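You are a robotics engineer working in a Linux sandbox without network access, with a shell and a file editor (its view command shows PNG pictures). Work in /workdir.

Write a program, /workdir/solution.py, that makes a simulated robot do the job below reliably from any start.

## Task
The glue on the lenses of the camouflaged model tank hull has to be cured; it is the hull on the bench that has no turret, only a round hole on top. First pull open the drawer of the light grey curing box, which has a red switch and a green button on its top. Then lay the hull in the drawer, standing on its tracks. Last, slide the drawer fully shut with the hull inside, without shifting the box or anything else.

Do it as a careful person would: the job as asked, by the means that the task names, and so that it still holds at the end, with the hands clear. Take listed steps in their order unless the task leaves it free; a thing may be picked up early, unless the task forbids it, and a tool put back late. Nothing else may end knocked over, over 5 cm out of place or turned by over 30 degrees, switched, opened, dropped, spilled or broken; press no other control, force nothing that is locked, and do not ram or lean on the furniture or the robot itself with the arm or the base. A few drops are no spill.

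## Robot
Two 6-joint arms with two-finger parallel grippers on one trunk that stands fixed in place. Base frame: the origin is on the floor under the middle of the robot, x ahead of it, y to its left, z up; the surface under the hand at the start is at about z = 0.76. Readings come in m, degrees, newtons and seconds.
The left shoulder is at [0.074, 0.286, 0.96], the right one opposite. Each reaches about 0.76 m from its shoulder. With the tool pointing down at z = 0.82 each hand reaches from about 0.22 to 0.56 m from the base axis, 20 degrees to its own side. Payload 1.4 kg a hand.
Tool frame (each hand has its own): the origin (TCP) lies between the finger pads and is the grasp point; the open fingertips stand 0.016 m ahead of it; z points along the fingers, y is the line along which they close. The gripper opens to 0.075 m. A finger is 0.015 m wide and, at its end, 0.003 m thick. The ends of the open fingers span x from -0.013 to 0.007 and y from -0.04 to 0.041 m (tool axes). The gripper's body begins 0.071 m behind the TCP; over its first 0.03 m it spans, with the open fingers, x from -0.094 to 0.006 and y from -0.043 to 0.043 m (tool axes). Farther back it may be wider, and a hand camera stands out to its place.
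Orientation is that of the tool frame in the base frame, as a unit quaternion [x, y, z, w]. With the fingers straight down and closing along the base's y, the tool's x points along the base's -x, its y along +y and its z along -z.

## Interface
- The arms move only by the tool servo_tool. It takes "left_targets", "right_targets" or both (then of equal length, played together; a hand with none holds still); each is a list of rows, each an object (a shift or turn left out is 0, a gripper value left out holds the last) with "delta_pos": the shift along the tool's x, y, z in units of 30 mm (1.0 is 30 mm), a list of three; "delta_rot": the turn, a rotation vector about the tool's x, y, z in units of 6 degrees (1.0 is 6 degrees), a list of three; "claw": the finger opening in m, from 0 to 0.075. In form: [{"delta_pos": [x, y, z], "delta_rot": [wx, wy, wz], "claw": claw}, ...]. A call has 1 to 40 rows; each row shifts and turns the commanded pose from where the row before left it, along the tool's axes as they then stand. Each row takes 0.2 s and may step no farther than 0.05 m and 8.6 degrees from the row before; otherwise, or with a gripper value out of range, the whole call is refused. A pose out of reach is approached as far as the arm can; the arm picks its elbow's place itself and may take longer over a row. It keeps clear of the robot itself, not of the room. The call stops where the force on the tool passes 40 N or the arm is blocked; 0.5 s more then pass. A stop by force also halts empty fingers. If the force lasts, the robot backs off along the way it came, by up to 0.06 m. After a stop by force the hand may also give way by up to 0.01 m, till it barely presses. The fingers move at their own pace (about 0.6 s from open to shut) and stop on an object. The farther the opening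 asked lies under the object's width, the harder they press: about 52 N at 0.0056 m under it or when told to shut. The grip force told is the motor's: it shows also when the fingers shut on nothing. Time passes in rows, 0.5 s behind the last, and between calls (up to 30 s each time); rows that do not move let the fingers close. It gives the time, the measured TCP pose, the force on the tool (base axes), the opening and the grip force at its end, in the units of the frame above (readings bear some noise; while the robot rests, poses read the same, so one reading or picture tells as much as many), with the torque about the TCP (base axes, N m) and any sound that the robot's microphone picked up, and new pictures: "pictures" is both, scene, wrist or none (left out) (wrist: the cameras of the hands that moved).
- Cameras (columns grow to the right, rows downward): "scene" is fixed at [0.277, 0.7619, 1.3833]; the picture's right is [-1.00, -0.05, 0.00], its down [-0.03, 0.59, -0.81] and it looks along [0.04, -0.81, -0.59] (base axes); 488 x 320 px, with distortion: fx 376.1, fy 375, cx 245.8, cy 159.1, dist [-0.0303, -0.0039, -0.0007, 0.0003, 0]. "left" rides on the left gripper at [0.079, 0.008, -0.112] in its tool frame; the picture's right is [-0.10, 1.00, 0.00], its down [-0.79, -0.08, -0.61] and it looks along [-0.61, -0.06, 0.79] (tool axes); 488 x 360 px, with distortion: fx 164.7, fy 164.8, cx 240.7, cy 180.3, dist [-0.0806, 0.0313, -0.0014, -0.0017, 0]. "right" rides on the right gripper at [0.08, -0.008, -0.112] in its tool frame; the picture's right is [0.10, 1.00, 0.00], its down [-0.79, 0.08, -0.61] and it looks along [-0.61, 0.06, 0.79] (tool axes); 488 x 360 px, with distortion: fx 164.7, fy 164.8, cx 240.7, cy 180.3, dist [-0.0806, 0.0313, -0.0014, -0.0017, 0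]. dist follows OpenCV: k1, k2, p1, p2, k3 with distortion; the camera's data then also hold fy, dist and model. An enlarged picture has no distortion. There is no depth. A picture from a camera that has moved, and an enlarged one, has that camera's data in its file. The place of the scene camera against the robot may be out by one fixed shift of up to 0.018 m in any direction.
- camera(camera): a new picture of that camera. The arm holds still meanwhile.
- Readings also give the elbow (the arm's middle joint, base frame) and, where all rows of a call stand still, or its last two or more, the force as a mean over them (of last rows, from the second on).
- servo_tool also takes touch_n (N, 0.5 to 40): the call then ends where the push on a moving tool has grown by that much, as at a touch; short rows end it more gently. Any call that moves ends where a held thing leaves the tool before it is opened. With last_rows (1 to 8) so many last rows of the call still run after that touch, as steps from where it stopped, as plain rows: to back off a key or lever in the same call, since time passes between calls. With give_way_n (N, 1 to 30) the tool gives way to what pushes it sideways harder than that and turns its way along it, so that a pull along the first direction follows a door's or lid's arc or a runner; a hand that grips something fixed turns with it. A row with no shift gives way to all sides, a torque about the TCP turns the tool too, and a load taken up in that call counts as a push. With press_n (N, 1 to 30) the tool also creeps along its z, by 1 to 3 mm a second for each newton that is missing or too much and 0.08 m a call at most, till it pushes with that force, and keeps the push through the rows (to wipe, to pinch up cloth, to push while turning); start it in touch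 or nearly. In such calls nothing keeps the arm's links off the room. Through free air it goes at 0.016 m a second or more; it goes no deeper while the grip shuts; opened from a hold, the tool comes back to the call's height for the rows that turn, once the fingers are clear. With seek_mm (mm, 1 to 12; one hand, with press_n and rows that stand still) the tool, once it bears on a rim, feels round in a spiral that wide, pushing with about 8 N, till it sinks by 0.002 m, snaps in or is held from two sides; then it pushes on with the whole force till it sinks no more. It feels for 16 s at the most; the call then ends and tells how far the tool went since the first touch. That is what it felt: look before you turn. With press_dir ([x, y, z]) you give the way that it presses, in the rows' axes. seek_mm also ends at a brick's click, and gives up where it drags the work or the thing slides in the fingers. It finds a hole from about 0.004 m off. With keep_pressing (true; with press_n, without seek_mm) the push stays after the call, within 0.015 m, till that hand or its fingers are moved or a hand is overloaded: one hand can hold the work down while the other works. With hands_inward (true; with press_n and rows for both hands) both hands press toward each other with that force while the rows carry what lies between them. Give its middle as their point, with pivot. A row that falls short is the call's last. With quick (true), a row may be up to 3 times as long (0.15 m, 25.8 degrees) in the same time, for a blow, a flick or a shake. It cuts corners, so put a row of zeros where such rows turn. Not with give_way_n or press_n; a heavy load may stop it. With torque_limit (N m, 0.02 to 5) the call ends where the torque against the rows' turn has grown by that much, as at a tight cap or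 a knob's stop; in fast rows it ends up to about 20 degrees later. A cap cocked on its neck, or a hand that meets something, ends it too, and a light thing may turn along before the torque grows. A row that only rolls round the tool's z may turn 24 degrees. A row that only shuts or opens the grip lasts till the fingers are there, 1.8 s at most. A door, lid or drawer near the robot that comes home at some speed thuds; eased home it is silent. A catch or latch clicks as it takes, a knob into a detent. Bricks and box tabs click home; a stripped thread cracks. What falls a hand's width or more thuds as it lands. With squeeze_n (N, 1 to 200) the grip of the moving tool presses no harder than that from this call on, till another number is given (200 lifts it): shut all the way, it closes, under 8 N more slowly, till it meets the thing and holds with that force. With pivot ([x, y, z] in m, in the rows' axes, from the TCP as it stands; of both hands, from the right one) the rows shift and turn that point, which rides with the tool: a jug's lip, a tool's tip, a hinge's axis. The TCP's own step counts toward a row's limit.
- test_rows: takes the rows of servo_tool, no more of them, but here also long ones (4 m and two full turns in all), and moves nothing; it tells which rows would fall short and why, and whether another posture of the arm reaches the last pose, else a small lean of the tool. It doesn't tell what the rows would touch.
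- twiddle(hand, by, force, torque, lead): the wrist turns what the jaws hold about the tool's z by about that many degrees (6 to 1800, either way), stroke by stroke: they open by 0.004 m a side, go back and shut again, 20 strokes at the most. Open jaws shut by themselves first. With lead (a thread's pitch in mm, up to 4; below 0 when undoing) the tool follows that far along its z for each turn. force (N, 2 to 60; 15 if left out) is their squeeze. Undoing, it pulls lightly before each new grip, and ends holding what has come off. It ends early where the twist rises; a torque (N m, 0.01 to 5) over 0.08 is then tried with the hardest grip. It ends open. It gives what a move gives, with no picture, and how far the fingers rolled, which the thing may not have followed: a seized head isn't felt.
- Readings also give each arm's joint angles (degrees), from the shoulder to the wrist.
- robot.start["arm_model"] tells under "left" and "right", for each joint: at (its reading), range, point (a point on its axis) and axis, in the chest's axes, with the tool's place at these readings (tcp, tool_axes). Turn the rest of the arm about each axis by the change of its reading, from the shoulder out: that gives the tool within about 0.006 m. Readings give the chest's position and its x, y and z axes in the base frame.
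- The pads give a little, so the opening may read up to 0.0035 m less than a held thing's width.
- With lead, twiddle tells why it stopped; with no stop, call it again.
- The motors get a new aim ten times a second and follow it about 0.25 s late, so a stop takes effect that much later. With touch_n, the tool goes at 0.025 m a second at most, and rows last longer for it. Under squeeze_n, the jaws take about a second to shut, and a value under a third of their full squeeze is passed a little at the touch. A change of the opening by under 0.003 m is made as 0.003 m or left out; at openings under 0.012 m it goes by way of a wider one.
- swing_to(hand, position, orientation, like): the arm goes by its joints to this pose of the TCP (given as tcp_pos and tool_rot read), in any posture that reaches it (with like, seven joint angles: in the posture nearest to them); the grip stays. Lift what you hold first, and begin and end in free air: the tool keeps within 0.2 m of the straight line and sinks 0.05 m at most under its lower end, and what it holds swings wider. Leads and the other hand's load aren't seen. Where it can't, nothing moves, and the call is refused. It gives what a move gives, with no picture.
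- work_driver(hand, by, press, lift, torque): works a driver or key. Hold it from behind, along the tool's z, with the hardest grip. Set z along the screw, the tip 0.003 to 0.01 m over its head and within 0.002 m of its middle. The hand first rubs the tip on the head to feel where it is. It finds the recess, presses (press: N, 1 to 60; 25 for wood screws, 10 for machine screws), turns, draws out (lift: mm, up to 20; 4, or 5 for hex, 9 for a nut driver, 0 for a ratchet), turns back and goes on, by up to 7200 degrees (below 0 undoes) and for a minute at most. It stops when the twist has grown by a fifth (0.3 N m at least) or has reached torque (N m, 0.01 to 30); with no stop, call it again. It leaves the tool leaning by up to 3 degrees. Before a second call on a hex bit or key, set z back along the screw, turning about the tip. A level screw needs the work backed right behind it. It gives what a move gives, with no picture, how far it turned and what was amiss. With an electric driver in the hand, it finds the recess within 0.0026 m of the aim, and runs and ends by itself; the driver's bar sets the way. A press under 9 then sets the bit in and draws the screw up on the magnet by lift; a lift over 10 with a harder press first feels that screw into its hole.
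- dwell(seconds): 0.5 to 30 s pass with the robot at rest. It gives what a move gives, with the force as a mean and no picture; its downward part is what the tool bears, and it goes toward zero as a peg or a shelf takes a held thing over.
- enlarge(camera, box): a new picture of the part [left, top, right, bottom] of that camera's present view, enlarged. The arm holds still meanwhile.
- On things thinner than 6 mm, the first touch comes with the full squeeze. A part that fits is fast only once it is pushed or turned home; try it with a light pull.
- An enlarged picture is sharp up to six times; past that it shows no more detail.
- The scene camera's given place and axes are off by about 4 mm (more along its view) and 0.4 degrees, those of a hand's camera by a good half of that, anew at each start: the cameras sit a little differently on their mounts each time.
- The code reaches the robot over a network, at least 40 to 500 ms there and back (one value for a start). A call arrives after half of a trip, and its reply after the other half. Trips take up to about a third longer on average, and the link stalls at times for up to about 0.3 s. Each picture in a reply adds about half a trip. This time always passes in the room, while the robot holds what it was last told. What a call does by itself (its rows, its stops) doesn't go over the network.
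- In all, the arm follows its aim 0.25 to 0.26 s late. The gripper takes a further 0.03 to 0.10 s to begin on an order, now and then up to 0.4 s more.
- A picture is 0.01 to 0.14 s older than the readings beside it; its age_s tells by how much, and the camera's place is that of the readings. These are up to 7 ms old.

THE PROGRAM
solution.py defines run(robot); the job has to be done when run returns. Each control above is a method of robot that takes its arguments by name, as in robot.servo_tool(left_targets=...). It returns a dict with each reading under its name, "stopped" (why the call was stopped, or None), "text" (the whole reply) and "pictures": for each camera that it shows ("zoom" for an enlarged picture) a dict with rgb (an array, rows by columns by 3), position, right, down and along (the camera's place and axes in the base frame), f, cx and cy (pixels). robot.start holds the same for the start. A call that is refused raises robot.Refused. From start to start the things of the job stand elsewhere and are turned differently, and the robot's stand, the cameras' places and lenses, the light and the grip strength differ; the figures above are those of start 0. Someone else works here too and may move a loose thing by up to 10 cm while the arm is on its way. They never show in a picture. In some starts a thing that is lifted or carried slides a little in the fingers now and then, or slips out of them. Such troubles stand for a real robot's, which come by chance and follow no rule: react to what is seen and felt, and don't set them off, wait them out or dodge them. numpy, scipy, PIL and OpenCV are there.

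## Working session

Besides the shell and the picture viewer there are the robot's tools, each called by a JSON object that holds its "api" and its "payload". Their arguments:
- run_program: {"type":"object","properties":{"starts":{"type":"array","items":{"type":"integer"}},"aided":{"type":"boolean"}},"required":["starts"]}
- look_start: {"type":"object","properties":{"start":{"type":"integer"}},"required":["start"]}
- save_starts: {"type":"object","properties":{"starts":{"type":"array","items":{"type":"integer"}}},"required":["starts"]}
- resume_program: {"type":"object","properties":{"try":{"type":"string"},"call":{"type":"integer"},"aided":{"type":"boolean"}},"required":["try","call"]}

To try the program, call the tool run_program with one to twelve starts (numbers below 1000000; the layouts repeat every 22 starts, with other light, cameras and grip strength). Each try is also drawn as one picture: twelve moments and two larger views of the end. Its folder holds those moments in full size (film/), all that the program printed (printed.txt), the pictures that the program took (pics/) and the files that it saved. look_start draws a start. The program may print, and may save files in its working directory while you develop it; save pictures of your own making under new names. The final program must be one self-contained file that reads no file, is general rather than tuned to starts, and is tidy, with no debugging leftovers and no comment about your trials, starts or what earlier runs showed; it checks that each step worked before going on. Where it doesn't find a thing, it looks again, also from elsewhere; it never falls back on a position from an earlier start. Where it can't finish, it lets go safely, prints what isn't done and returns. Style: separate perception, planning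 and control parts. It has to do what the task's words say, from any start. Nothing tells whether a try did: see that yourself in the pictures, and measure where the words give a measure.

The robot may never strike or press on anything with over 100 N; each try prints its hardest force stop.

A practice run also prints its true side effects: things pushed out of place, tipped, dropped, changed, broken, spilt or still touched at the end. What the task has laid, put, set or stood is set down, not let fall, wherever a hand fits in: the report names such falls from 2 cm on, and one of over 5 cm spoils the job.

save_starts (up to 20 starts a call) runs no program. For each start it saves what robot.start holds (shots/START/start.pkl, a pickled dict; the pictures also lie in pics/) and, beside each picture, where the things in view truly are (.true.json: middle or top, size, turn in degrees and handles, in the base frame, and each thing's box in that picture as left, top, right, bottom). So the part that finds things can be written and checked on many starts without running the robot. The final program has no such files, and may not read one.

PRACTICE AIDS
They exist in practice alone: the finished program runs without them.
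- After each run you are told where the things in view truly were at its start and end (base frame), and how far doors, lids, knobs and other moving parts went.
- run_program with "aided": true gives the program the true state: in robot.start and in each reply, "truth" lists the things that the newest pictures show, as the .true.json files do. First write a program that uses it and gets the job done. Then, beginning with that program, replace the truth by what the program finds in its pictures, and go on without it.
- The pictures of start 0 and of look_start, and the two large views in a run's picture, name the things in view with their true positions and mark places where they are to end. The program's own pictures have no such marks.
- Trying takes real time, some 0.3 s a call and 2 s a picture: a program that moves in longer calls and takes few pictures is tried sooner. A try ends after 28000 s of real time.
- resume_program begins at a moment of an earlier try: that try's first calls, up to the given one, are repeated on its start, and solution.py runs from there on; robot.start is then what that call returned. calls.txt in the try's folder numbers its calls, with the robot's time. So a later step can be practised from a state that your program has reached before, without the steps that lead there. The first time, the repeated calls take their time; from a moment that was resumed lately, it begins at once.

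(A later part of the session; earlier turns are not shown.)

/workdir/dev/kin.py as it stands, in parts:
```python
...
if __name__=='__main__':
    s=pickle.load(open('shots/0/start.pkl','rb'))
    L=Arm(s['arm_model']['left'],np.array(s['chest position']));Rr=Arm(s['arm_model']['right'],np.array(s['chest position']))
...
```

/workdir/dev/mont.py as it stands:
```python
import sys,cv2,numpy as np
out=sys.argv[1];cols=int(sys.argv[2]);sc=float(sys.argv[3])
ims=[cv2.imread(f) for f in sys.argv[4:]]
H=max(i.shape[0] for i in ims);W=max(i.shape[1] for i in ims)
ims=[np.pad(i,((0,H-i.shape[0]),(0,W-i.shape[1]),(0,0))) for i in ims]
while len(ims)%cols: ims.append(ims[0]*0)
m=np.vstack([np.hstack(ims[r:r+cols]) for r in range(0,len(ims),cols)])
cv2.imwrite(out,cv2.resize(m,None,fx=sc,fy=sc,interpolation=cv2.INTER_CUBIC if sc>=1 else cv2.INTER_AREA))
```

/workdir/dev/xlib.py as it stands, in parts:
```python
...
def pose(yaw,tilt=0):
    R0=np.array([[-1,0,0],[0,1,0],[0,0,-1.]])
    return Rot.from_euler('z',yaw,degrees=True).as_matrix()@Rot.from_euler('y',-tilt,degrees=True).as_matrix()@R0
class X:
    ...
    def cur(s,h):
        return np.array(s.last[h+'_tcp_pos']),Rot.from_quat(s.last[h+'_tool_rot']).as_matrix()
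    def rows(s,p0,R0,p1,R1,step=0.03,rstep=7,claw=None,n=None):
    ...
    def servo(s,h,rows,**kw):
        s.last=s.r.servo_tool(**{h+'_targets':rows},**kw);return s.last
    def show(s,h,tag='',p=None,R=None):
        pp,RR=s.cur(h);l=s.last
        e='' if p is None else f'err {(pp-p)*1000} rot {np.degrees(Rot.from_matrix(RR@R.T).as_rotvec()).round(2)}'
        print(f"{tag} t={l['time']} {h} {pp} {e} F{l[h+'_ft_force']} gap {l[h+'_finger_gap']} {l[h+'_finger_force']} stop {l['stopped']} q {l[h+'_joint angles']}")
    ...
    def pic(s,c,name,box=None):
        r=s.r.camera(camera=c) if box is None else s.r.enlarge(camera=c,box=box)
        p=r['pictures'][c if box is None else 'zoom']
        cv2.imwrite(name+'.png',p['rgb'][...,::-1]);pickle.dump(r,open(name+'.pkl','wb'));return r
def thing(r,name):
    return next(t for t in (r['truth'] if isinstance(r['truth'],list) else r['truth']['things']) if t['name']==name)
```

{"api": "run_program", "payload": {"starts": [0], "aided": true}}

```text
start 0: the program ran to its end; ended at 10 s after 13 calls; force stops 0; side effects: none; picture: runs/004_start0/film.png
truly, at the start (base frame, m): curing box drawer middle [0.599, -0.23, 0.782], slid to 0.0 (shut 0.0, open 0.15); model tank hull middle [0.418, 0.301, 0.771], turned 103.0 degrees; black tweezers leaf middle [0.322, 0.07, 0.764], turned to -0.0 degrees (shut 0.0, open 2.0); black tweezers middle [0.327, 0.078, 0.764], turned 82.0 degrees; holographic foil sheet middle [0.445, 0.059, 0.76], its own corners [[0.382, 0.085, 0.76], [0.399, 0.008, 0.765], [0.508, 0.032, 0.76], [0.491, 0.11, 0.76]], 100% lying open; taped glue stand middle [0.427, 0.161, 0.779], turned -97.0 degrees; used foil sheet middle [0.46, -0.012, 0.76], its own corners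 [[0.409, 0.007, 0.76], [0.423, -0.051, 0.76], [0.51, -0.031, 0.76], [0.497, 0.028, 0.76]], 100% lying open; small parts tin middle [0.48, 0.134, 0.769], turned -90.0 degrees; curing box start button middle [0.595, -0.29, 0.867], slid to -0.0 (shut 0.0, open 0.004); curing box power switch middle [0.595, -0.165, 0.866], turned to 8.0 degrees (shut 8.0, open -8.0); curing box cord middle [0.467, -0.424, 0.775]; foil snippet middle [0.515, 0.188, 0.76], its own corners [[0.505, 0.192, 0.76], [0.507, 0.18, 0.76], [0.525, 0.184, 0.76], [0.523, 0.196, 0.76]], 100% lying open; foil snippet middle [0.516, 0.208, 0.76], its own corners [[0.508, 0.217, 0.76], [0.506, 0.201, 0.76], [0.524, 0.199, 0.76], [0.526, 0.215, 0.76]], 100% lying open; curing box middle [0.65, -0.23, 0.812], turned -90.0 degrees; foil offcut middle [0.558, 0.201, 0.76], its own corners [[0.53, 0.241, 0.76], [0.539, 0.157, 0.76], [0.583, 0.161, 0.76], [0.585, 0.247, 0.76]], 100% lying open; fume fan cord middle [0.565, -0.457, 0.779]
truly, at the end (base frame, m): curing box drawer middle [0.599, -0.23, 0.782], slid to 0.0 (shut 0.0, open 0.15); model tank hull middle [0.418, 0.301, 0.771], turned 103.0 degrees; curing box start button middle [0.595, -0.29, 0.867], slid to -0.0 (shut 0.0, open 0.004); curing box power switch middle [0.595, -0.165, 0.866], turned to 8.0 degrees (shut 8.0, open -8.0); curing box middle [0.65, -0.23, 0.812], turned -90.0 degrees; curing box cord middle [0.467, -0.424, 0.775]; fume fan cord middle [0.565, -0.457, 0.779]; used foil sheet middle [0.46, -0.012, 0.76], its own corners [[0.409, 0.007, 0.76], [0.423, -0.051, 0.76], [0.51, -0.031, 0.76], [0.497, 0.028, 0.76]], 100% lying open; black tweezers leaf middle [0.322, 0.07, 0.764], turned to -0.0 degrees (shut 0.0, open 2.0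); black tweezers middle [0.327, 0.078, 0.764], turned 82.0 degrees; pen pot middle [0.7, -0.055, 0.809], turned -90.0 degrees; holographic foil sheet middle [0.445, 0.059, 0.76], its own corners [[0.382, 0.085, 0.76], [0.399, 0.008, 0.765], [0.508, 0.032, 0.76], [0.491, 0.11, 0.76]], 100% lying open; taped glue stand middle [0.427, 0.161, 0.779], turned -97.0 degrees; fan rotor middle [0.698, -0.48, 0.855], turned to 0.0 degrees (shut 0.0, open 360.0); fume fan middle [0.704, -0.48, 0.847], turned -90.0 degrees; small parts tin middle [0.48, 0.134, 0.769], turned -90.0 degrees
truly, parts that move: curing box drawer slides from 0 (shut) to 150 (open) mm: 0 at the start, 0 to 0 on the way, 0 at the end; black tweezers leaf turns from 0 (shut) to 2 (open) degrees: -0 at the start, -0 to -0 on the way, -0 at the end; curing box start button slides from 0 (shut) to 4 (open) mm: -0 at the start, -0 to -0 on the way, -0 at the end; curing box power switch turns from 8 (shut) to -8 (open) degrees: 8 at the start, 8 to 8 on the way, 8 at the end; fume fan switch turns from 8 (shut) to -8 (open) degrees: 8 at the start, 8 to 8 on the way, 8 at the end; fan rotor turns from 0 (shut) to 360 (open) degrees: 0 at the start, 0 to 0 on the way, 0 at the end
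look t=1.8 right [ 0.4574 -0.2307  0.9517] err [-0.6 -0.7  5.7] rot [ 0.37 -0.6  -0.49] F[-1.1, -0.8, 2.0] gap 0.075 0.1 stop None q [11.0, 11.1, 0.0, 101.3, 37.5, 95.4, 10.1]
above t=5.4 right [ 0.5178 -0.2307  0.9241] err [-0.2 -0.7 -1.9] rot [-0.24  0.4  -0.08] F[-11.9, -3.7, -2.9] gap 0.0298 0.1 stop None q [14.0, 50.6, 0.0, 44.9, 85.0, 90.1, -75.9]
above t=6.6 right [ 0.5219 -0.2298  0.859 ] err [3.9 0.2 3. ] rot [ 0.08 -0.57 -0.08] F[1.0, 0.6, 2.5] gap 0.0298 0.0 stop None q [13.9, 50.2, 0.0, 60.2, 69.0, 90.0, -76.0]
above t=7.4 right [ 0.5147 -0.2305  0.8496] err [-3.3 -0.5 -6.4] rot [-0.08  0.73  0.  ] F[-7.4, -2.0, -0.3] gap 0.0298 0.1 stop None q [14.0, 50.1, 0.0, 62.6, 68.0, 89.9, -76.0]
lower t=9.0 right [ 0.5199 -0.2293  0.8321] err [1.9 0.7 6.1] rot [ 0.24 -0.57  0.16] F[0.3, -0.1, 1.5] gap 0.0298 0.1 stop None q [14.0, 50.9, 0.0, 65.3, 63.2, 90.0, -76.1]
lower t=9.8 right [ 0.5168 -0.2301  0.8252] err [-1.2 -0.1 -0.8] rot [-0.   -0.16  0.16] F[0.8, -0.4, 1.4] gap 0.0298 0.0 stop None q [14.0, 51.0, 0.0, 66.6, 62.2, 90.1, -76.1]
```

```bash
cd /workdir; d=runs/004_start0; python3 dev/mont.py dev/v.png 3 1 $d/a0.png $d/a0z.png $d/a1.png $d/s1.png $d/s2.png $d/a2z.png
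```

```text
(no output)
```

View /workdir/dev/v.png

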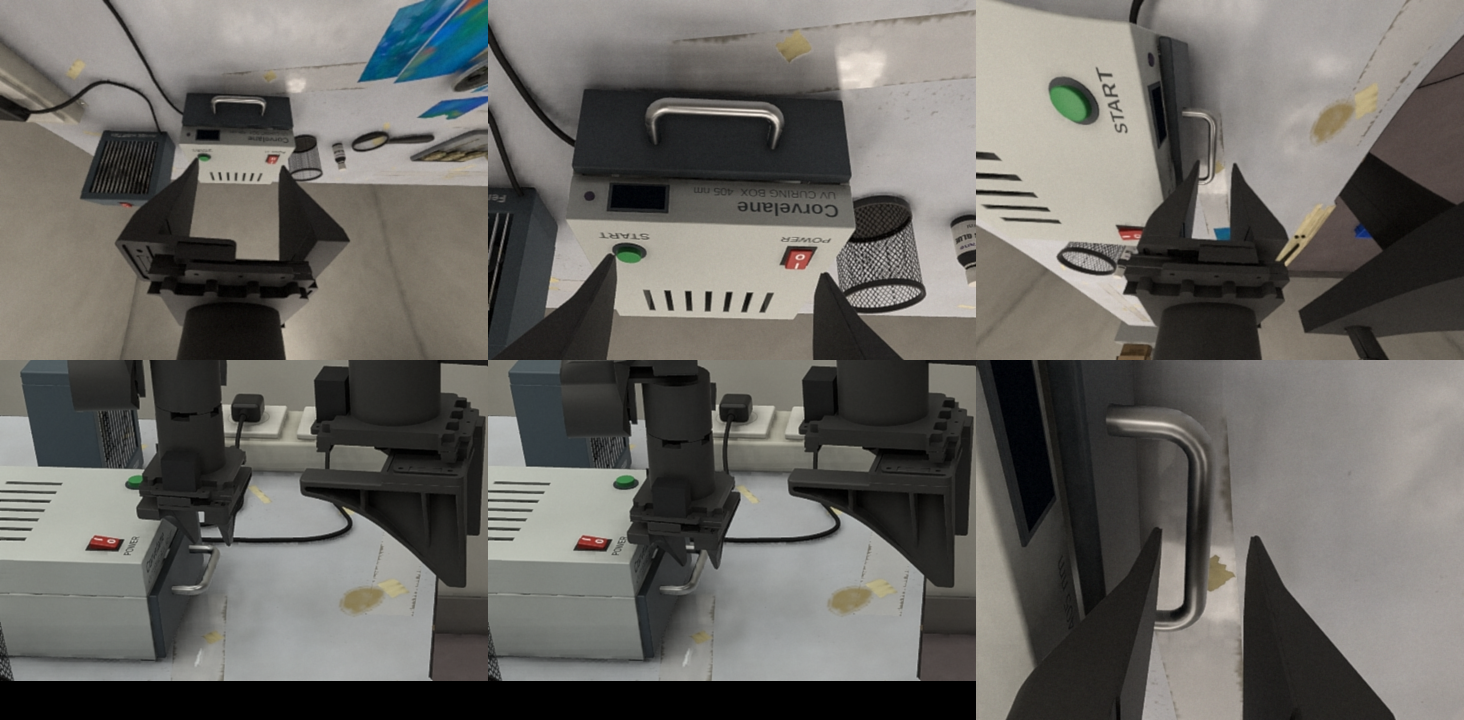

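```bash
cd /workdir; cat >> dev/xlib.py <<'E'
class Y(X):
    def __init__(s,robot):
        super().__init__(robot);s.cmd={h:s.cur(h) for h in('left','right')}
    def go(s,h,p,R,tag='',step=0.03,claw=None,still=0,**kw):
        p=np.array(p,float);p0,R0=s.cmd[h]
        s.servo(h,s.rows(p0,R0,p,R,step=step,claw=claw)+[{}]*still,**kw);s.show(h,tag,p,R)
        s.cmd[h]=(p,R) if not s.last['stopped'] else s.cur(h)
        return s.last
    def truth(s,c='scene'):
        r=s.r.camera(camera=c)
        for t in r['truth']:
            if t['name'] in('curing box','curing box drawer','model tank hull'): print('   T',t['name'],t['centre'],t.get('yaw'),t.get('now'),t.get('tilt'))
E
cat dev/xlib.py > solution.py; cat >> solution.py <<'E'
def run(robot):
    x=Y(robot)
    hd=np.array(thing(robot.start,'curing box drawer')['handles'][0])
    x.go('right',hd+[0,0,0.12],pose(90),'above',claw=0.028)
    x.go('right',hd+[0,0,0.05],pose(90),'above')
    x.go('right',hd+[0,0,0.02],pose(90),'lower',step=0.01)
    x.go('right',hd+[0,0,0.003],pose(90),'lower',step=0.005)
    x.pic('right','a1z',[160,100,330,230]);x.pic('scene','s1',[120,50,260,150])
    x.go('right',hd+[0,0,0.003],pose(90),'shut',claw=0.0,squeeze_n=15,still=4)
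    x.truth()
    x.pic('right','a2z',[160,100,330,230])
    for d in [0.005,0.01,0.02,0.04,0.08,0.12,0.135]:
        x.go('right',hd+[-d,0,0.003],pose(90),f'pull {d}',step=0.005)
        x.truth()
    x.pic('right','a3');x.pic('scene','s3',[120,50,260,150])
    x.go('right',hd+[-d,0,0.003],pose(90),'open',claw=0.028,still=2)
    x.go('right',hd+[-d,0,0.1],pose(90),'up')
    x.truth()
    x.go('right',hd+[-0.03,0,0.13],pose(0),'look',claw=0.075)
    x.pic('right','a4');x.pic('right','a4z',[140,40,340,220]);x.pic('scene','s4',[120,50,260,150])
E
```

```text
(no output)
```

{"api": "run_program", "payload": {"starts": [0], "aided": true}}

```text
start 0: the program ran to its end; ended at 29 s after 32 calls; force stops 0; side effects: none; picture: runs/005_start0/film.png
truly, at the start (base frame, m): curing box drawer middle [0.599, -0.23, 0.782], slid to 0.0 (shut 0.0, open 0.15); model tank hull middle [0.418, 0.301, 0.771], turned 103.0 degrees; black tweezers leaf middle [0.322, 0.07, 0.764], turned to -0.0 degrees (shut 0.0, open 2.0); black tweezers middle [0.327, 0.078, 0.764], turned 82.0 degrees; holographic foil sheet middle [0.445, 0.059, 0.76], its own corners [[0.382, 0.085, 0.76], [0.399, 0.008, 0.765], [0.508, 0.032, 0.76], [0.491, 0.11, 0.76]], 100% lying open; taped glue stand middle [0.427, 0.161, 0.779], turned -97.0 degrees; used foil sheet middle [0.46, -0.012, 0.76], its own corners [[0.409, 0.007, 0.76], [0.423, -0.051, 0.76], [0.51, -0.031, 0.76], [0.497, 0.028, 0.76]], 100% lying open; small parts tin middle [0.48, 0.134, 0.769], turned -90.0 degrees; curing box start button middle [0.595, -0.29, 0.867], slid to -0.0 (shut 0.0, open 0.004); curing box power switch middle [0.595, -0.165, 0.866], turned to 8.0 degrees (shut 8.0, open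 -8.0); curing box cord middle [0.467, -0.424, 0.775]; foil snippet middle [0.515, 0.188, 0.76], its own corners [[0.505, 0.192, 0.76], [0.507, 0.18, 0.76], [0.525, 0.184, 0.76], [0.523, 0.196, 0.76]], 100% lying open; foil snippet middle [0.516, 0.208, 0.76], its own corners [[0.508, 0.217, 0.76], [0.506, 0.201, 0.76], [0.524, 0.199, 0.76], [0.526, 0.215, 0.76]], 100% lying open; curing box middle [0.65, -0.23, 0.812], turned -90.0 degrees; foil offcut middle [0.558, 0.201, 0.76], its own corners [[0.53, 0.241, 0.76], [0.539, 0.157, 0.76], [0.583, 0.161, 0.76], [0.585, 0.247, 0.76]], 100% lying open; fume fan cord middle [0.565, -0.457, 0.779]
truly, at the end (base frame, m): curing box drawer middle [0.469, -0.23, 0.782], slid to 0.1301 (shut 0.0, open 0.15); model tank hull middle [0.418, 0.301, 0.771], turned 103.0 degrees; drawer top [0.501, -0.23, 0.769], turned -90.0 degrees; curing box power switch middle [0.595, -0.165, 0.866], turned to 8.0 degrees (shut 8.0, open -8.0); curing box start button middle [0.595, -0.29, 0.867], slid to -0.0 (shut 0.0, open 0.004); curing box middle [0.65, -0.23, 0.812], turned -90.0 degrees; black tweezers leaf middle [0.322, 0.07, 0.764], turned to -0.0 degrees (shut 0.0, open 2.0); black tweezers middle [0.327, 0.078, 0.764], turned 82.0 degrees; curing box cord middle [0.467, -0.424, 0.775]; model road wheel middle [0.33, -0.016, 0.762], turned 22.0 degrees; clear backing film middle [0.388, 0.004, 0.76], its own corners [[0.371, 0.026, 0.76], [0.384, -0.023, 0.76], [0.405, -0.017, 0.76], [0.392, 0.031, 0.76]], 100% lying open; used foil sheet middle [0.46, -0.012, 0.76], its own corners [[0.409, 0.007, 0.76], [0.423, -0.051, 0.76], [0.51, -0.031, 0.76], [0.497, 0.028, 0.76]], 100% lying open; fume fan cord middle [0.565, -0.457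, 0.779]; holographic foil sheet middle [0.445, 0.059, 0.76], its own corners [[0.382, 0.085, 0.76], [0.399, 0.008, 0.765], [0.508, 0.032, 0.76], [0.491, 0.11, 0.76]], 100% lying open; taped glue stand middle [0.427, 0.161, 0.779], turned -97.0 degrees; pen pot middle [0.7, -0.055, 0.809], turned -90.0 degrees
truly, parts that move: curing box drawer slides from 0 (shut) to 150 (open) mm: 0 at the start, 0 to 130.1 on the way, 130.1 at the end; black tweezers leaf turns from 0 (shut) to 2 (open) degrees: -0 at the start, -0 to -0 on the way, -0 at the end; curing box start button slides from 0 (shut) to 4 (open) mm: -0 at the start, -0 to -0 on the way, -0 at the end; curing box power switch turns from 8 (shut) to -8 (open) degrees: 8 at the start, 8 to 8 on the way, 8 at the end; fume fan switch turns from 8 (shut) to -8 (open) degrees: 8 at the start, 8 to 8 on the way, 8 at the end; fan rotor turns from 0 (shut) to 360 (open) degrees: 0 at the start, 0 to 0 on the way, 0 at the end
  T curing box [0.65, -0.23, 0.812] -90.0 None 0
pull 0.02 t=13.8 right [ 0.5177 -0.2298  0.8136] err [19.7  0.2  4.6] rot [ 0.65 -3.73  1.54] F[7.7, 0.5, -0.6] gap 0.0088 25.9 stop None q [14.1, 48.0, 0.0, 74.9, 53.2, 90.2, -77.5]
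   T curing box drawer [0.599, -0.23, 0.782] None 0.0004 None
   T model tank hull [0.418, 0.301, 0.771] 103.0 None 0
   T curing box [0.65, -0.23, 0.812] -90.0 None 0
pull 0.04 t=15.4 right [ 0.4928 -0.23    0.8138] err [14.8  0.   4.8] rot [ 0.08 -2.51  2.11] F[8.7, 1.0, 0.7] gap 0.0088 25.1 stop None q [15.0, 43.8, 0.0, 82.5, 51.3, 90.6, -77.1]
   T curing box drawer [0.572, -0.23, 0.782] None 0.0273 None
   T model tank hull [0.418, 0.301, 0.771] 103.0 None 0
   T curing box [0.65, -0.23, 0.812] -90.0 None 0
pull 0.08 t=18.0 right [ 0.4511 -0.2305  0.8136] err [13.1 -0.5  4.6] rot [-0.08 -2.19  2.19] F[4.4, 0.2, 1.3] gap 0.0088 24.7 stop None q [16.5, 36.0, 0.0, 96.2, 45.8, 90.6, -75.7]
   T curing box drawer [0.53, -0.23, 0.782] None 0.0685 None
   T model tank hull [0.418, 0.301, 0.771] 103.0 None 0
   T curing box [0.65, -0.23, 0.812] -90.0 None 0
pull 0.12 t=20.5 right [ 0.4118 -0.2306  0.8135] err [13.8 -0.6  4.5] rot [-0.08 -2.19  2.19] F[6.3, 0.3, 2.9] gap 0.0088 25.3 stop None q [18.3, 28.9, 0.0, 107.8, 41.1, 90.7, -74.0]
   T curing box drawer [0.491, -0.23, 0.782] None 0.1078 None
   T model tank hull [0.418, 0.301, 0.771] 103.0 None 0
   T curing box [0.65, -0.23, 0.812] -90.0 None 0
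pull 0.135 t=22.0 right [ 0.3951 -0.2308  0.8135] err [12.1 -0.8  4.5] rot [-0.16 -2.11  2.19] F[7.0, 0.8, 2.4] gap 0.0088 24.6 stop None q [19.1, 26.2, 0.0, 112.2, 39.6, 90.8, -73.1]
   T curing box drawer [0.474, -0.23, 0.782] None 0.1248 None
   T model tank hull [0.418, 0.301, 0.771] 103.0 None 0
   T curing box [0.65, -0.23, 0.812] -90.0 None 0
open t=23.8 right [ 0.3866 -0.231   0.8107] err [ 3.6 -1.   1.7] rot [-0.   -0.97  0.  ] F[1.4, 0.7, 0.7] gap 0.0279 0.0 stop None q [19.2, 26.1, 0.0, 113.0, 40.0, 90.3, -70.8]
up t=25.2 right [ 0.3811 -0.2333  0.8999] err [-1.9 -3.3 -6.1] rot [-0.65  0.81  0.16] F[-2.8, -2.0, -3.5] gap 0.0279 0.0 stop None q [19.2, 18.0, 0.0, 102.2, 60.7, 90.3, -70.9]
   T curing box drawer [0.469, -0.23, 0.782] None 0.1301 None
   T model tank hull [0.418, 0.301, 0.771] 103.0 None 0
   T curing box [0.65, -0.23, 0.812] -90.0 None 0
look t=28.5 right [ 0.4853 -0.2291  0.939 ] err [-2.7  0.9  3. ] rot [-0.11 -0.69  0.46] F[-3.4, -0.4, -0.4] gap 0.075 0.1 stop None q [8.7, 51.2, 0.0, 40.2, 88.0, 90.2, 8.2]
```

```bash
cd /workdir; d=runs/005_start0; head -22 $d/printed.txt | grep -v "hull\|T curing box \["; python3 dev/mont.py dev/v.png 3 1 $d/a1z.png $d/a2z.png $d/a3.png $d/a4.png $d/a4z.png $d/s4.png
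```

```text
above t=3.2 right [ 0.5181 -0.2312  0.9312] err [ 0.1 -1.2  5.2] rot [ 0.08 -0.57 -0.16] F[2.5, 0.7, 1.6] gap 0.0279 0.1 stop None q [13.8, 49.4, 0.0, 45.2, 84.8, 90.0, -76.0]
above t=4.4 right [ 0.5194 -0.2309  0.8641] err [ 1.4 -0.9  8.1] rot [ 0.32 -1.13 -0.32] F[3.6, -0.3, 2.8] gap 0.0279 0.0 stop None q [13.8, 48.6, 0.0, 62.1, 68.2, 90.0, -75.9]
lower t=5.7 right [ 0.5208 -0.2299  0.8338] err [2.8 0.1 7.8] rot [ 0.32 -0.97 -0.16] F[-0.7, -1.2, 1.4] gap 0.0279 0.0 stop None q [13.9, 50.6, 0.0, 65.3, 63.1, 90.0, -75.9]
lower t=7.1 right [ 0.5208 -0.2309  0.8177] err [ 2.8 -0.9  8.7] rot [ 0.24 -0.89 -0.32] F[-4.1, -1.0, 1.9] gap 0.0279 0.0 stop None q [13.8, 51.8, 0.0, 67.0, 60.3, 90.0, -75.9]
shut t=10.2 right [ 0.5205 -0.2311  0.8143] err [ 2.5 -1.1  5.3] rot [ 0.16 -0.49  1.13] F[-0.6, -0.6, 1.3] gap 0.009 25.8 stop None q [13.8, 52.1, 0.0, 67.1, 60.3, 90.0, -77.4]
   T curing box drawer [0.599, -0.23, 0.782] None -0.0 None
pull 0.005 t=11.4 right [ 0.5202 -0.2297  0.8146] err [7.2 0.3 5.6] rot [ 0.16 -0.97  1.46] F[11.3, 1.8, 0.9] gap 0.009 26.2 stop None q [14.0, 51.5, 0.0, 68.3, 59.3, 90.0, -77.4]
   T curing box drawer [0.599, -0.23, 0.782] None 0.0 None
pull 0.01 t=12.5 right [ 0.5198 -0.2297  0.814 ] err [11.8  0.3  5. ] rot [ 0.49 -1.78  1.46] F[7.5, 1.1, 1.4] gap 0.009 25.5 stop None q [14.0, 50.4, 0.0, 70.4, 57.4, 90.0, -77.5]
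   T curing box drawer [0.599, -0.23, 0.782] None 0.0001 None
pull 0.02 t=13.8 right [ 0.5177 -0.2298  0.8136] err [19.7  0.2  4.6] rot [ 0.65 -3.73  1.54] F[7.7, 0.5, -0.6] gap 0.0088 25.9 stop None q [14.1, 48.0, 0.0, 74.9, 53.2, 90.2, -77.5]
   T curing box drawer [0.599, -0.23, 0.782] None 0.0004 None
pull 0.04 t=15.4 right [ 0.4928 -0.23    0.8138] err [14.8  0.   4.8] rot [ 0.08 -2.51  2.11] F[8.7, 1.0, 0.7] gap 0.0088 25.1 stop None q [15.0, 43.8, 0.0, 82.5, 51.3, 90.6, -77.1]
   T curing box drawer [0.572, -0.23, 0.782] None 0.0273 None
```

View /workdir/dev/v.png

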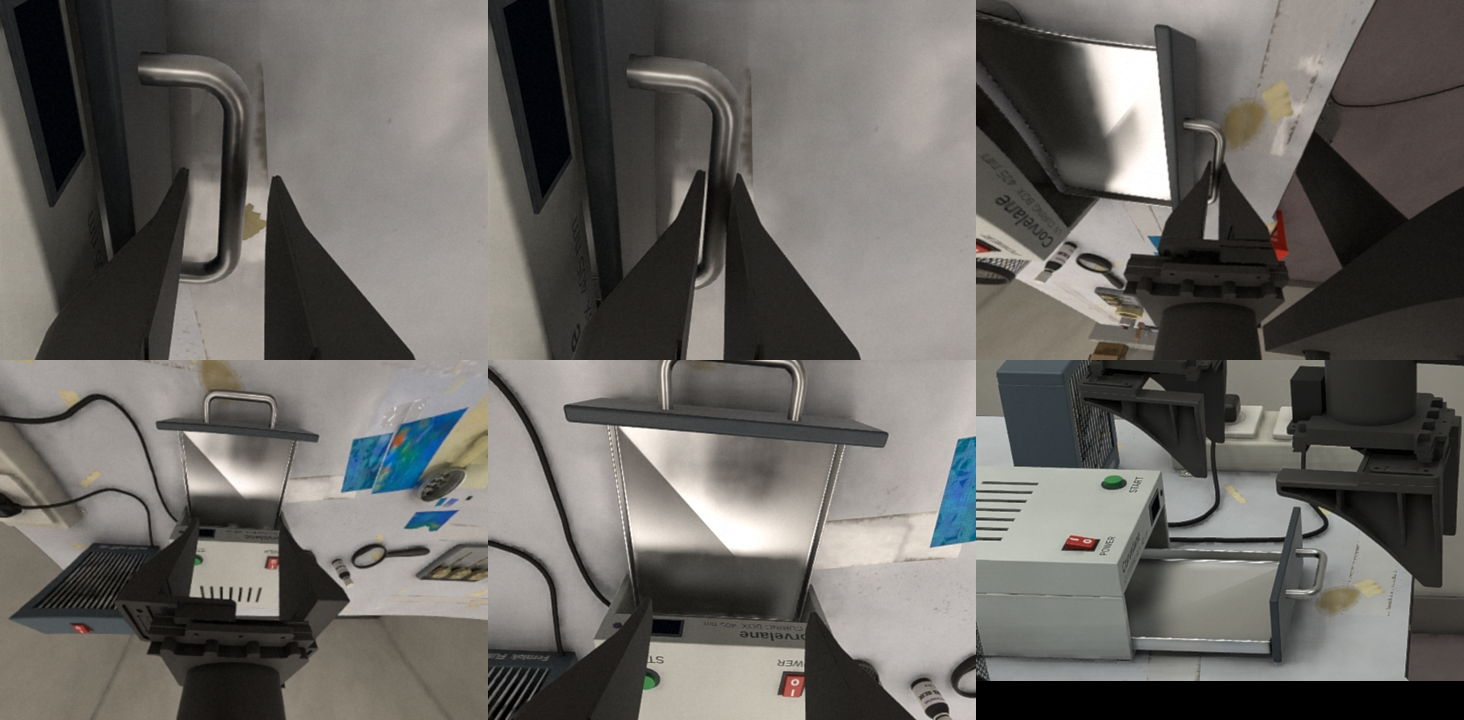

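```bash
cd /workdir; cat > dev/geo.py <<'E'
import numpy as np, cv2, pickle, json
def project(p,X):
    X=np.asarray(X,float);d=X-p['position']
    z=d@p['along'];x=d@p['right']/z;y=d@p['down']/z
    if 'dist' in p:
        k1,k2,p1,p2,k3=p['dist'];r2=x*x+y*y;g=1+r2*(k1+r2*(k2+r2*k3))
        x,y=x*g+2*p1*x*y+p2*(r2+2*x*x),y*g+p1*(r2+2*y*y)+2*p2*x*y
    u=np.stack([p['cx']+p['f']*x,p['cy']+p.get('fy',p['f'])*y],-1)
    u[z<=0]=-1e4
    return u
def bird(p,z,x0,x1,y0,y1,res):
    xs=np.arange(x1,x0,-res);ys=np.arange(y1,y0,-res)
    X=np.stack(list(np.meshgrid(xs,ys,indexing='ij'))+[np.full((len(xs),len(ys)),z)],-1)
    u=project(p,X).astype(np.float32)
    return cv2.remap(p['rgb'],u[...,0],u[...,1],cv2.INTER_CUBIC)
E
cat > dev/t1.py <<'E'
import sys;sys.path.insert(0,'dev')
from geo import *
a=pickle.load(open('runs/005_start0/a4.pkl','rb'))['pictures']['right']
b=pickle.load(open('shots/21/start.pkl','rb'))['pictures']['scene']
c=pickle.load(open('shots/0/start.pkl','rb'))['pictures']['left']
out=[]
for p in (a,b):
    im=bird(p,0.76,0.22,0.72,-0.45,0.55,0.0008).copy()
    for x in np.arange(0.25,0.72,0.05):
        r=int((0.72-x)/0.0008);cv2.line(im,(0,r),(1250,r),(255,0,0),1) if abs(x*10-round(x*10))<.01 else None;cv2.putText(im,f'{x:.2f}',(0,r),0,.4,(255,0,0))
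    for y in np.arange(-0.4,0.55,0.1):
        c_=int((0.55-y)/0.0008);cv2.line(im,(c_,0),(c_,625),(255,0,0),1);cv2.putText(im,f'{y:.1f}',(c_,12),0,.4,(255,0,0))
    out.append(im)
cv2.imwrite('dev/v.png',np.vstack(out)[...,::-1])
E
python3 dev/t1.py
```

```text
(no output)
```

View /workdir/dev/v.png

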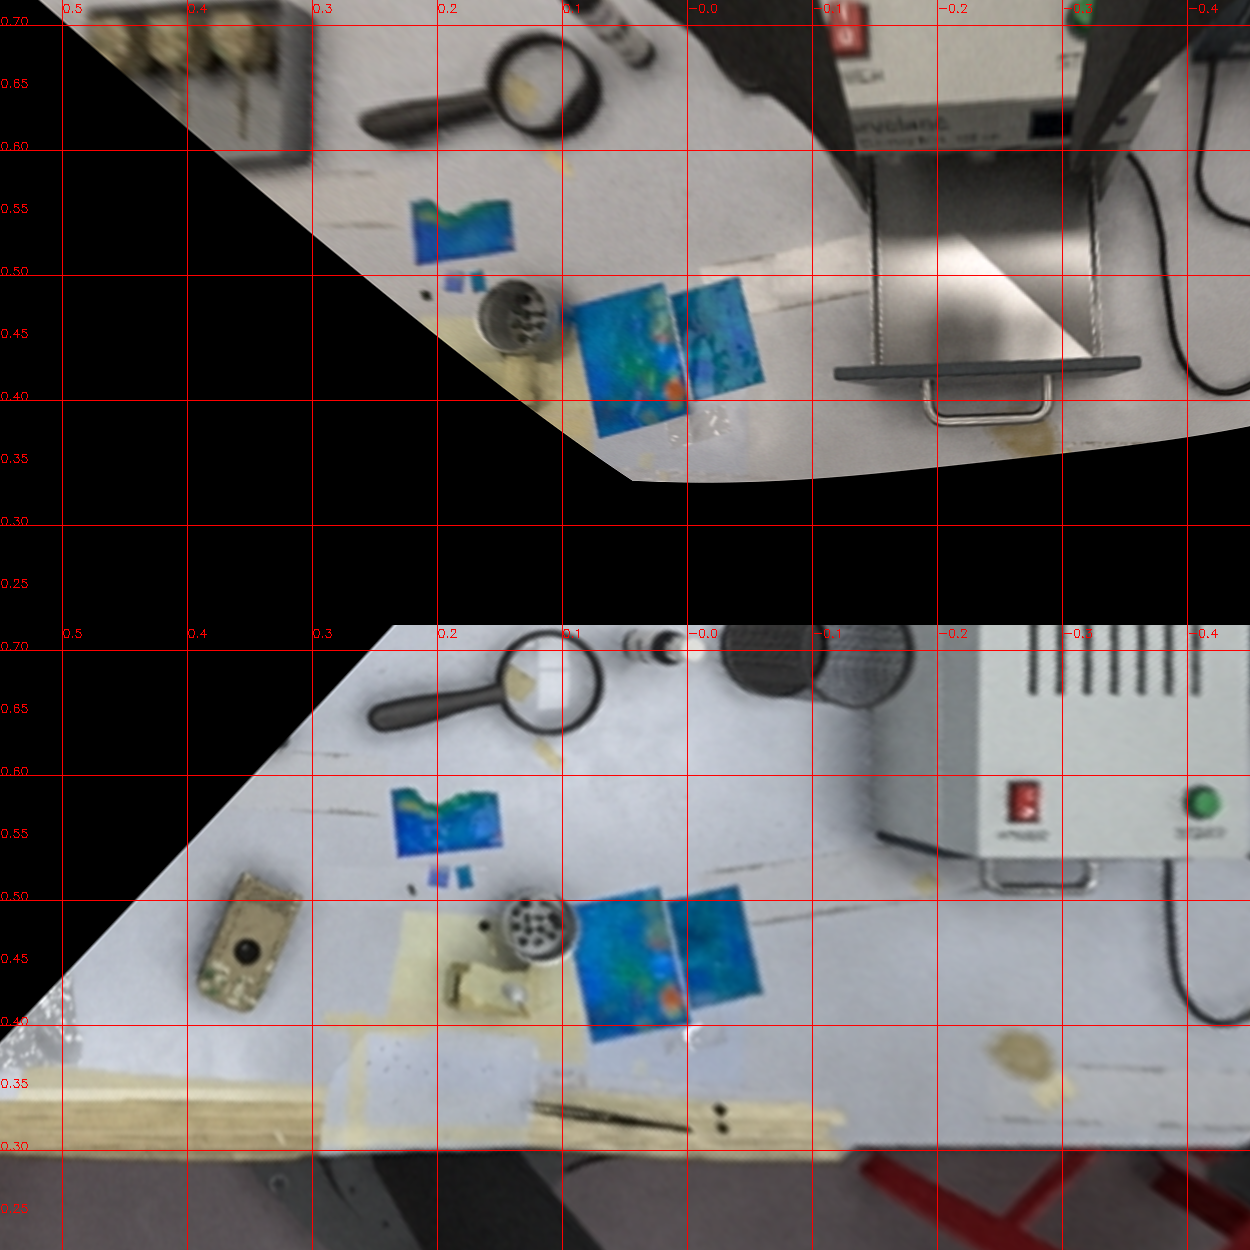

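```bash
cd /workdir; cat dev/xlib.py > solution.py; cat >> solution.py <<'E'
def run(robot):
    x=Y(robot)
    def tr():
        r=robot.camera(camera='scene')
        print('      T',[(t['centre'],t.get('yaw'),t.get('now')) for t in r['truth'] if t['name'] in('curing box','curing box drawer')], [l for l in x.last['text'].split('\n') if 'sound' in l or 'heard' in l], {k:v for k,v in x.last.items() if 'sound' in k})
    hd=np.array(thing(robot.start,'curing box drawer')['handles'][0])
    x.go('right',hd+[0,0,0.12],pose(90),'above',claw=0.028)
    x.go('right',hd+[0,0,0.04],pose(90),'above')
    x.last=robot.dwell(seconds=3);x.show('right','dwell',hd+[0,0,0.04],pose(90))
    tgt=hd+[0,0,0.04]
    for i in range(4):
        p,R=x.cur('right');c,Rc=x.cmd['right']
        x.go('right',c+0.7*(tgt-p),pose(90),'corr',still=1);print('    ->',(x.cur('right')[0]-tgt)*1000)
    x.go('right',hd+[0,0,-0.005],pose(90),'lower',step=0.005)
    x.go('right',hd+[0,0,-0.005],pose(90),'shut',claw=0.0,squeeze_n=15,still=4)
    for d in [0.015,0.02,0.025,0.03,0.14,0.16,0.17,0.18,0.19,0.2,0.21]:
        x.go('right',hd+[-d,0,-0.005],pose(90),f'pull {d}',step=0.005);tr()
    print(x.last['text'][-600:])
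    for d in [0.05,0.02,0.01,0.0,-0.01,-0.02,-0.03,-0.04,-0.05]:
        x.go('right',hd+[-d,0,-0.005],pose(90),f'push {d}',step=0.005);tr()
E
```

```text
(no output)
```

{"api": "run_program", "payload": {"starts": [0], "aided": true}}

```text
start 0: the program ran to its end; ended at 54 s after 49 calls; force stops 0; side effects: uv drawer is still touched; picture: runs/006_start0/film.png
truly, at the start (base frame, m): curing box drawer middle [0.599, -0.23, 0.782], slid to 0.0 (shut 0.0, open 0.15); model tank hull middle [0.418, 0.301, 0.771], turned 103.0 degrees; black tweezers leaf middle [0.322, 0.07, 0.764], turned to -0.0 degrees (shut 0.0, open 2.0); black tweezers middle [0.327, 0.078, 0.764], turned 82.0 degrees; holographic foil sheet middle [0.445, 0.059, 0.76], its own corners [[0.382, 0.085, 0.76], [0.399, 0.008, 0.765], [0.508, 0.032, 0.76], [0.491, 0.11, 0.76]], 100% lying open; taped glue stand middle [0.427, 0.161, 0.779], turned -97.0 degrees; used foil sheet middle [0.46, -0.012, 0.76], its own corners [[0.409, 0.007, 0.76], [0.423, -0.051, 0.76], [0.51, -0.031, 0.76], [0.497, 0.028, 0.76]], 100% lying open; small parts tin middle [0.48, 0.134, 0.769], turned -90.0 degrees; curing box start button middle [0.595, -0.29, 0.867], slid to -0.0 (shut 0.0, open 0.004); curing box power switch middle [0.595, -0.165, 0.866], turned to 8.0 degrees (shut 8.0, open -8.0); curing box cord middle [0.467, -0.424, 0.775]; foil snippet middle [0.515, 0.188, 0.76], its own corners [[0.505, 0.192, 0.76], [0.507, 0.18, 0.76], [0.525, 0.184, 0.76], [0.523, 0.196, 0.76]], 100% lying open; foil snippet middle [0.516, 0.208, 0.76], its own corners [[0.508, 0.217, 0.76], [0.506, 0.201, 0.76], [0.524, 0.199, 0.76], [0.526, 0.215, 0.76]], 100% lying open;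 curing box middle [0.65, -0.23, 0.812], turned -90.0 degrees; foil offcut middle [0.558, 0.201, 0.76], its own corners [[0.53, 0.241, 0.76], [0.539, 0.157, 0.76], [0.583, 0.161, 0.76], [0.585, 0.247, 0.76]], 100% lying open; fume fan cord middle [0.565, -0.457, 0.779]
truly, at the end (base frame, m): curing box drawer middle [0.608, -0.231, 0.782], slid to -0.0 (shut 0.0, open 0.15); model tank hull middle [0.418, 0.301, 0.771], turned 103.0 degrees; curing box start button middle [0.6, -0.291, 0.867], slid to -0.0 (shut 0.0, open 0.004); curing box power switch middle [0.609, -0.166, 0.866], turned to 8.0 degrees (shut 8.0, open -8.0); curing box middle [0.659, -0.235, 0.812], turned -94.0 degrees; curing box cord middle [0.467, -0.423, 0.775]; used foil sheet middle [0.46, -0.012, 0.76], its own corners [[0.409, 0.007, 0.76], [0.423, -0.051, 0.76], [0.51, -0.031, 0.76], [0.497, 0.028, 0.76]], 100% lying open; fume fan cord middle [0.565, -0.457, 0.779]; pen pot middle [0.7, -0.055, 0.809], turned -90.0 degrees; black tweezers leaf middle [0.322, 0.07, 0.764], turned to -0.0 degrees (shut 0.0, open 2.0); black tweezers middle [0.327, 0.078, 0.764], turned 82.0 degrees; holographic foil sheet middle [0.445, 0.059, 0.76], its own corners [[0.382, 0.085, 0.76], [0.399, 0.008, 0.765], [0.508, 0.032, 0.76], [0.491, 0.11, 0.76]], 100% lying open; taped glue stand middle [0.427, 0.161, 0.779], turned -97.0 degrees; fan rotor middle [0.698, -0.48, 0.855], turned to 0.0 degrees (shut 0.0, open 360.0); fume fan middle [0.704, -0.48, 0.847], turned -90.0 degrees; small parts tin middle [0.48, 0.134, 0.769], turned -90.0 degrees
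truly, parts that move: curing box drawer slides from 0 (shut) to 150 (open) mm: 0 at the start, 0 to 150 on the way, -0 at the end; black tweezers leaf turns from 0 (shut) to 2 (open) degrees: -0 at the start, -0 to -0 on the way, -0 at the end; curing box start button slides from 0 (shut) to 4 (open) mm: -0 at the start, -0 to -0 on the way, -0 at the end; curing box power switch turns from 8 (shut) to -8 (open) degrees: 8 at the start, 8 to 8 on the way, 8 at the end; fume fan switch turns from 8 (shut) to -8 (open) degrees: 8 at the start, 8 to 8 on the way, 8 at the end; fan rotor turns from 0 (shut) to 360 (open) degrees: 0 at the start, 0 to 0 on the way, 0 at the end; outlet box switch turns from 8 (shut) to -8 (open) degrees: -8 at the start, -8 to -8 on the way, -8 at the end; top bench pedestal drawer slides from 0 (shut) to 455 (open) mm: 0 at the start, 0 to 0 on the way, 0 at the end
 0.4637 -0.2276  0.8046] err [-4.3  2.4  3.6] rot [0.32 0.65 0.81] F[-7.5, -1.2, 0.8] gap 0.0088 21.8 stop None q [15.9, 41.7, 0.0, 88.4, 50.4, 89.6, -74.9]
      T [([0.541, -0.228, 0.782], None, 0.0298), ([0.622, -0.231, 0.812], -92.0, None)] [] {}
push 0.02 t=43.9 right [ 0.4934 -0.2284  0.8046] err [-4.6  1.6  3.6] rot [0.08 0.57 0.81] F[-11.1, -2.1, 0.7] gap 0.0088 22.4 stop None q [14.9, 47.9, 0.0, 77.3, 55.4, 89.7, -76.0]
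      T [([0.571, -0.229, 0.782], None, -0.0), ([0.622, -0.231, 0.812], -92.0, None)] ['heard: click'] {}
push 0.01 t=45.2 right [ 0.4939 -0.2284  0.8051] err [-14.1   1.6   4.1] rot [-0.41  2.84  0.81] F[-9.4, -1.3, 1.4] gap 0.0088 21.6 stop None q [14.8, 50.1, 0.0, 73.2, 59.4, 89.7, -76.0]
      T [([0.571, -0.229, 0.782], None, -0.0), ([0.622, -0.231, 0.812], -92.0, None)] [] {}
push 0.0 t=46.5 right [ 0.4945 -0.2285  0.8053] err [-23.5   1.5   4.3] rot [-0.97  4.86  0.73] F[-14.0, 0.1, 1.6] gap 0.0088 22.1 stop None q [14.8, 52.5, 0.0, 69.0, 63.5, 89.6, -76.0]
      T [([0.571, -0.229, 0.782], None, -0.0), ([0.622, -0.231, 0.812], -92.0, None)] [] {}
push -0.01 t=47.9 right [ 0.495  -0.2287  0.8056] err [-33.    1.3   4.6] rot [-1.14  6.98  0.73] F[-12.0, -0.6, 2.4] gap 0.0088 22.5 stop None q [14.6, 54.9, 0.0, 64.5, 67.6, 89.3, -76.1]
      T [([0.571, -0.229, 0.782], None, -0.0), ([0.622, -0.231, 0.812], -92.0, None)] [] {}
push -0.02 t=49.2 right [ 0.5031 -0.2279  0.8054] err [-34.9   2.1   4.4] rot [-0.81  7.62  0.41] F[-16.9, -1.6, 1.2] gap 0.0087 21.8 stop None q [14.3, 58.0, 0.0, 58.7, 70.9, 89.0, -76.1]
      T [([0.579, -0.229, 0.782], None, -0.0), ([0.63, -0.232, 0.812], -93.0, None)] [] {}
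push -0.03 t=50.6 right [ 0.5151 -0.228   0.8054] err [-32.9   2.    4.4] rot [-0.65  6.97 -0.16] F[-18.0, -2.4, 1.5] gap 0.0087 21.5 stop None q [13.9, 60.9, 0.0, 53.2, 72.9, 88.9, -76.0]
      T [([0.591, -0.231, 0.782], None, -0.0), ([0.642, -0.234, 0.812], -93.0, None)] [] {}
push -0.04 t=52.0 right [ 0.5226 -0.2279  0.8056] err [-35.4   2.1   4.6] rot [-0.57  7.7  -0.41] F[-16.8, -0.3, 1.7] gap 0.0087 21.2 stop None q [13.6, 64.6, 0.0, 46.0, 77.0, 88.8, -76.0]
      T [([0.598, -0.231, 0.782], None, -0.0), ([0.649, -0.234, 0.812], -94.0, None)] [] {}
push -0.05 t=53.3 right [ 0.5331 -0.2277  0.8058] err [-34.9   2.3   4.8] rot [-0.49  7.62 -0.73] F[-21.1, -1.9, 2.2] gap 0.0087 21.3 stop None q [13.4, 69.4, 0.0, 36.4, 81.7, 88.7, -76.0]
      T [([0.608, -0.231, 0.782], None, -0.0), ([0.659, -0.235, 0.812], -94.0, None)] [] {}
```

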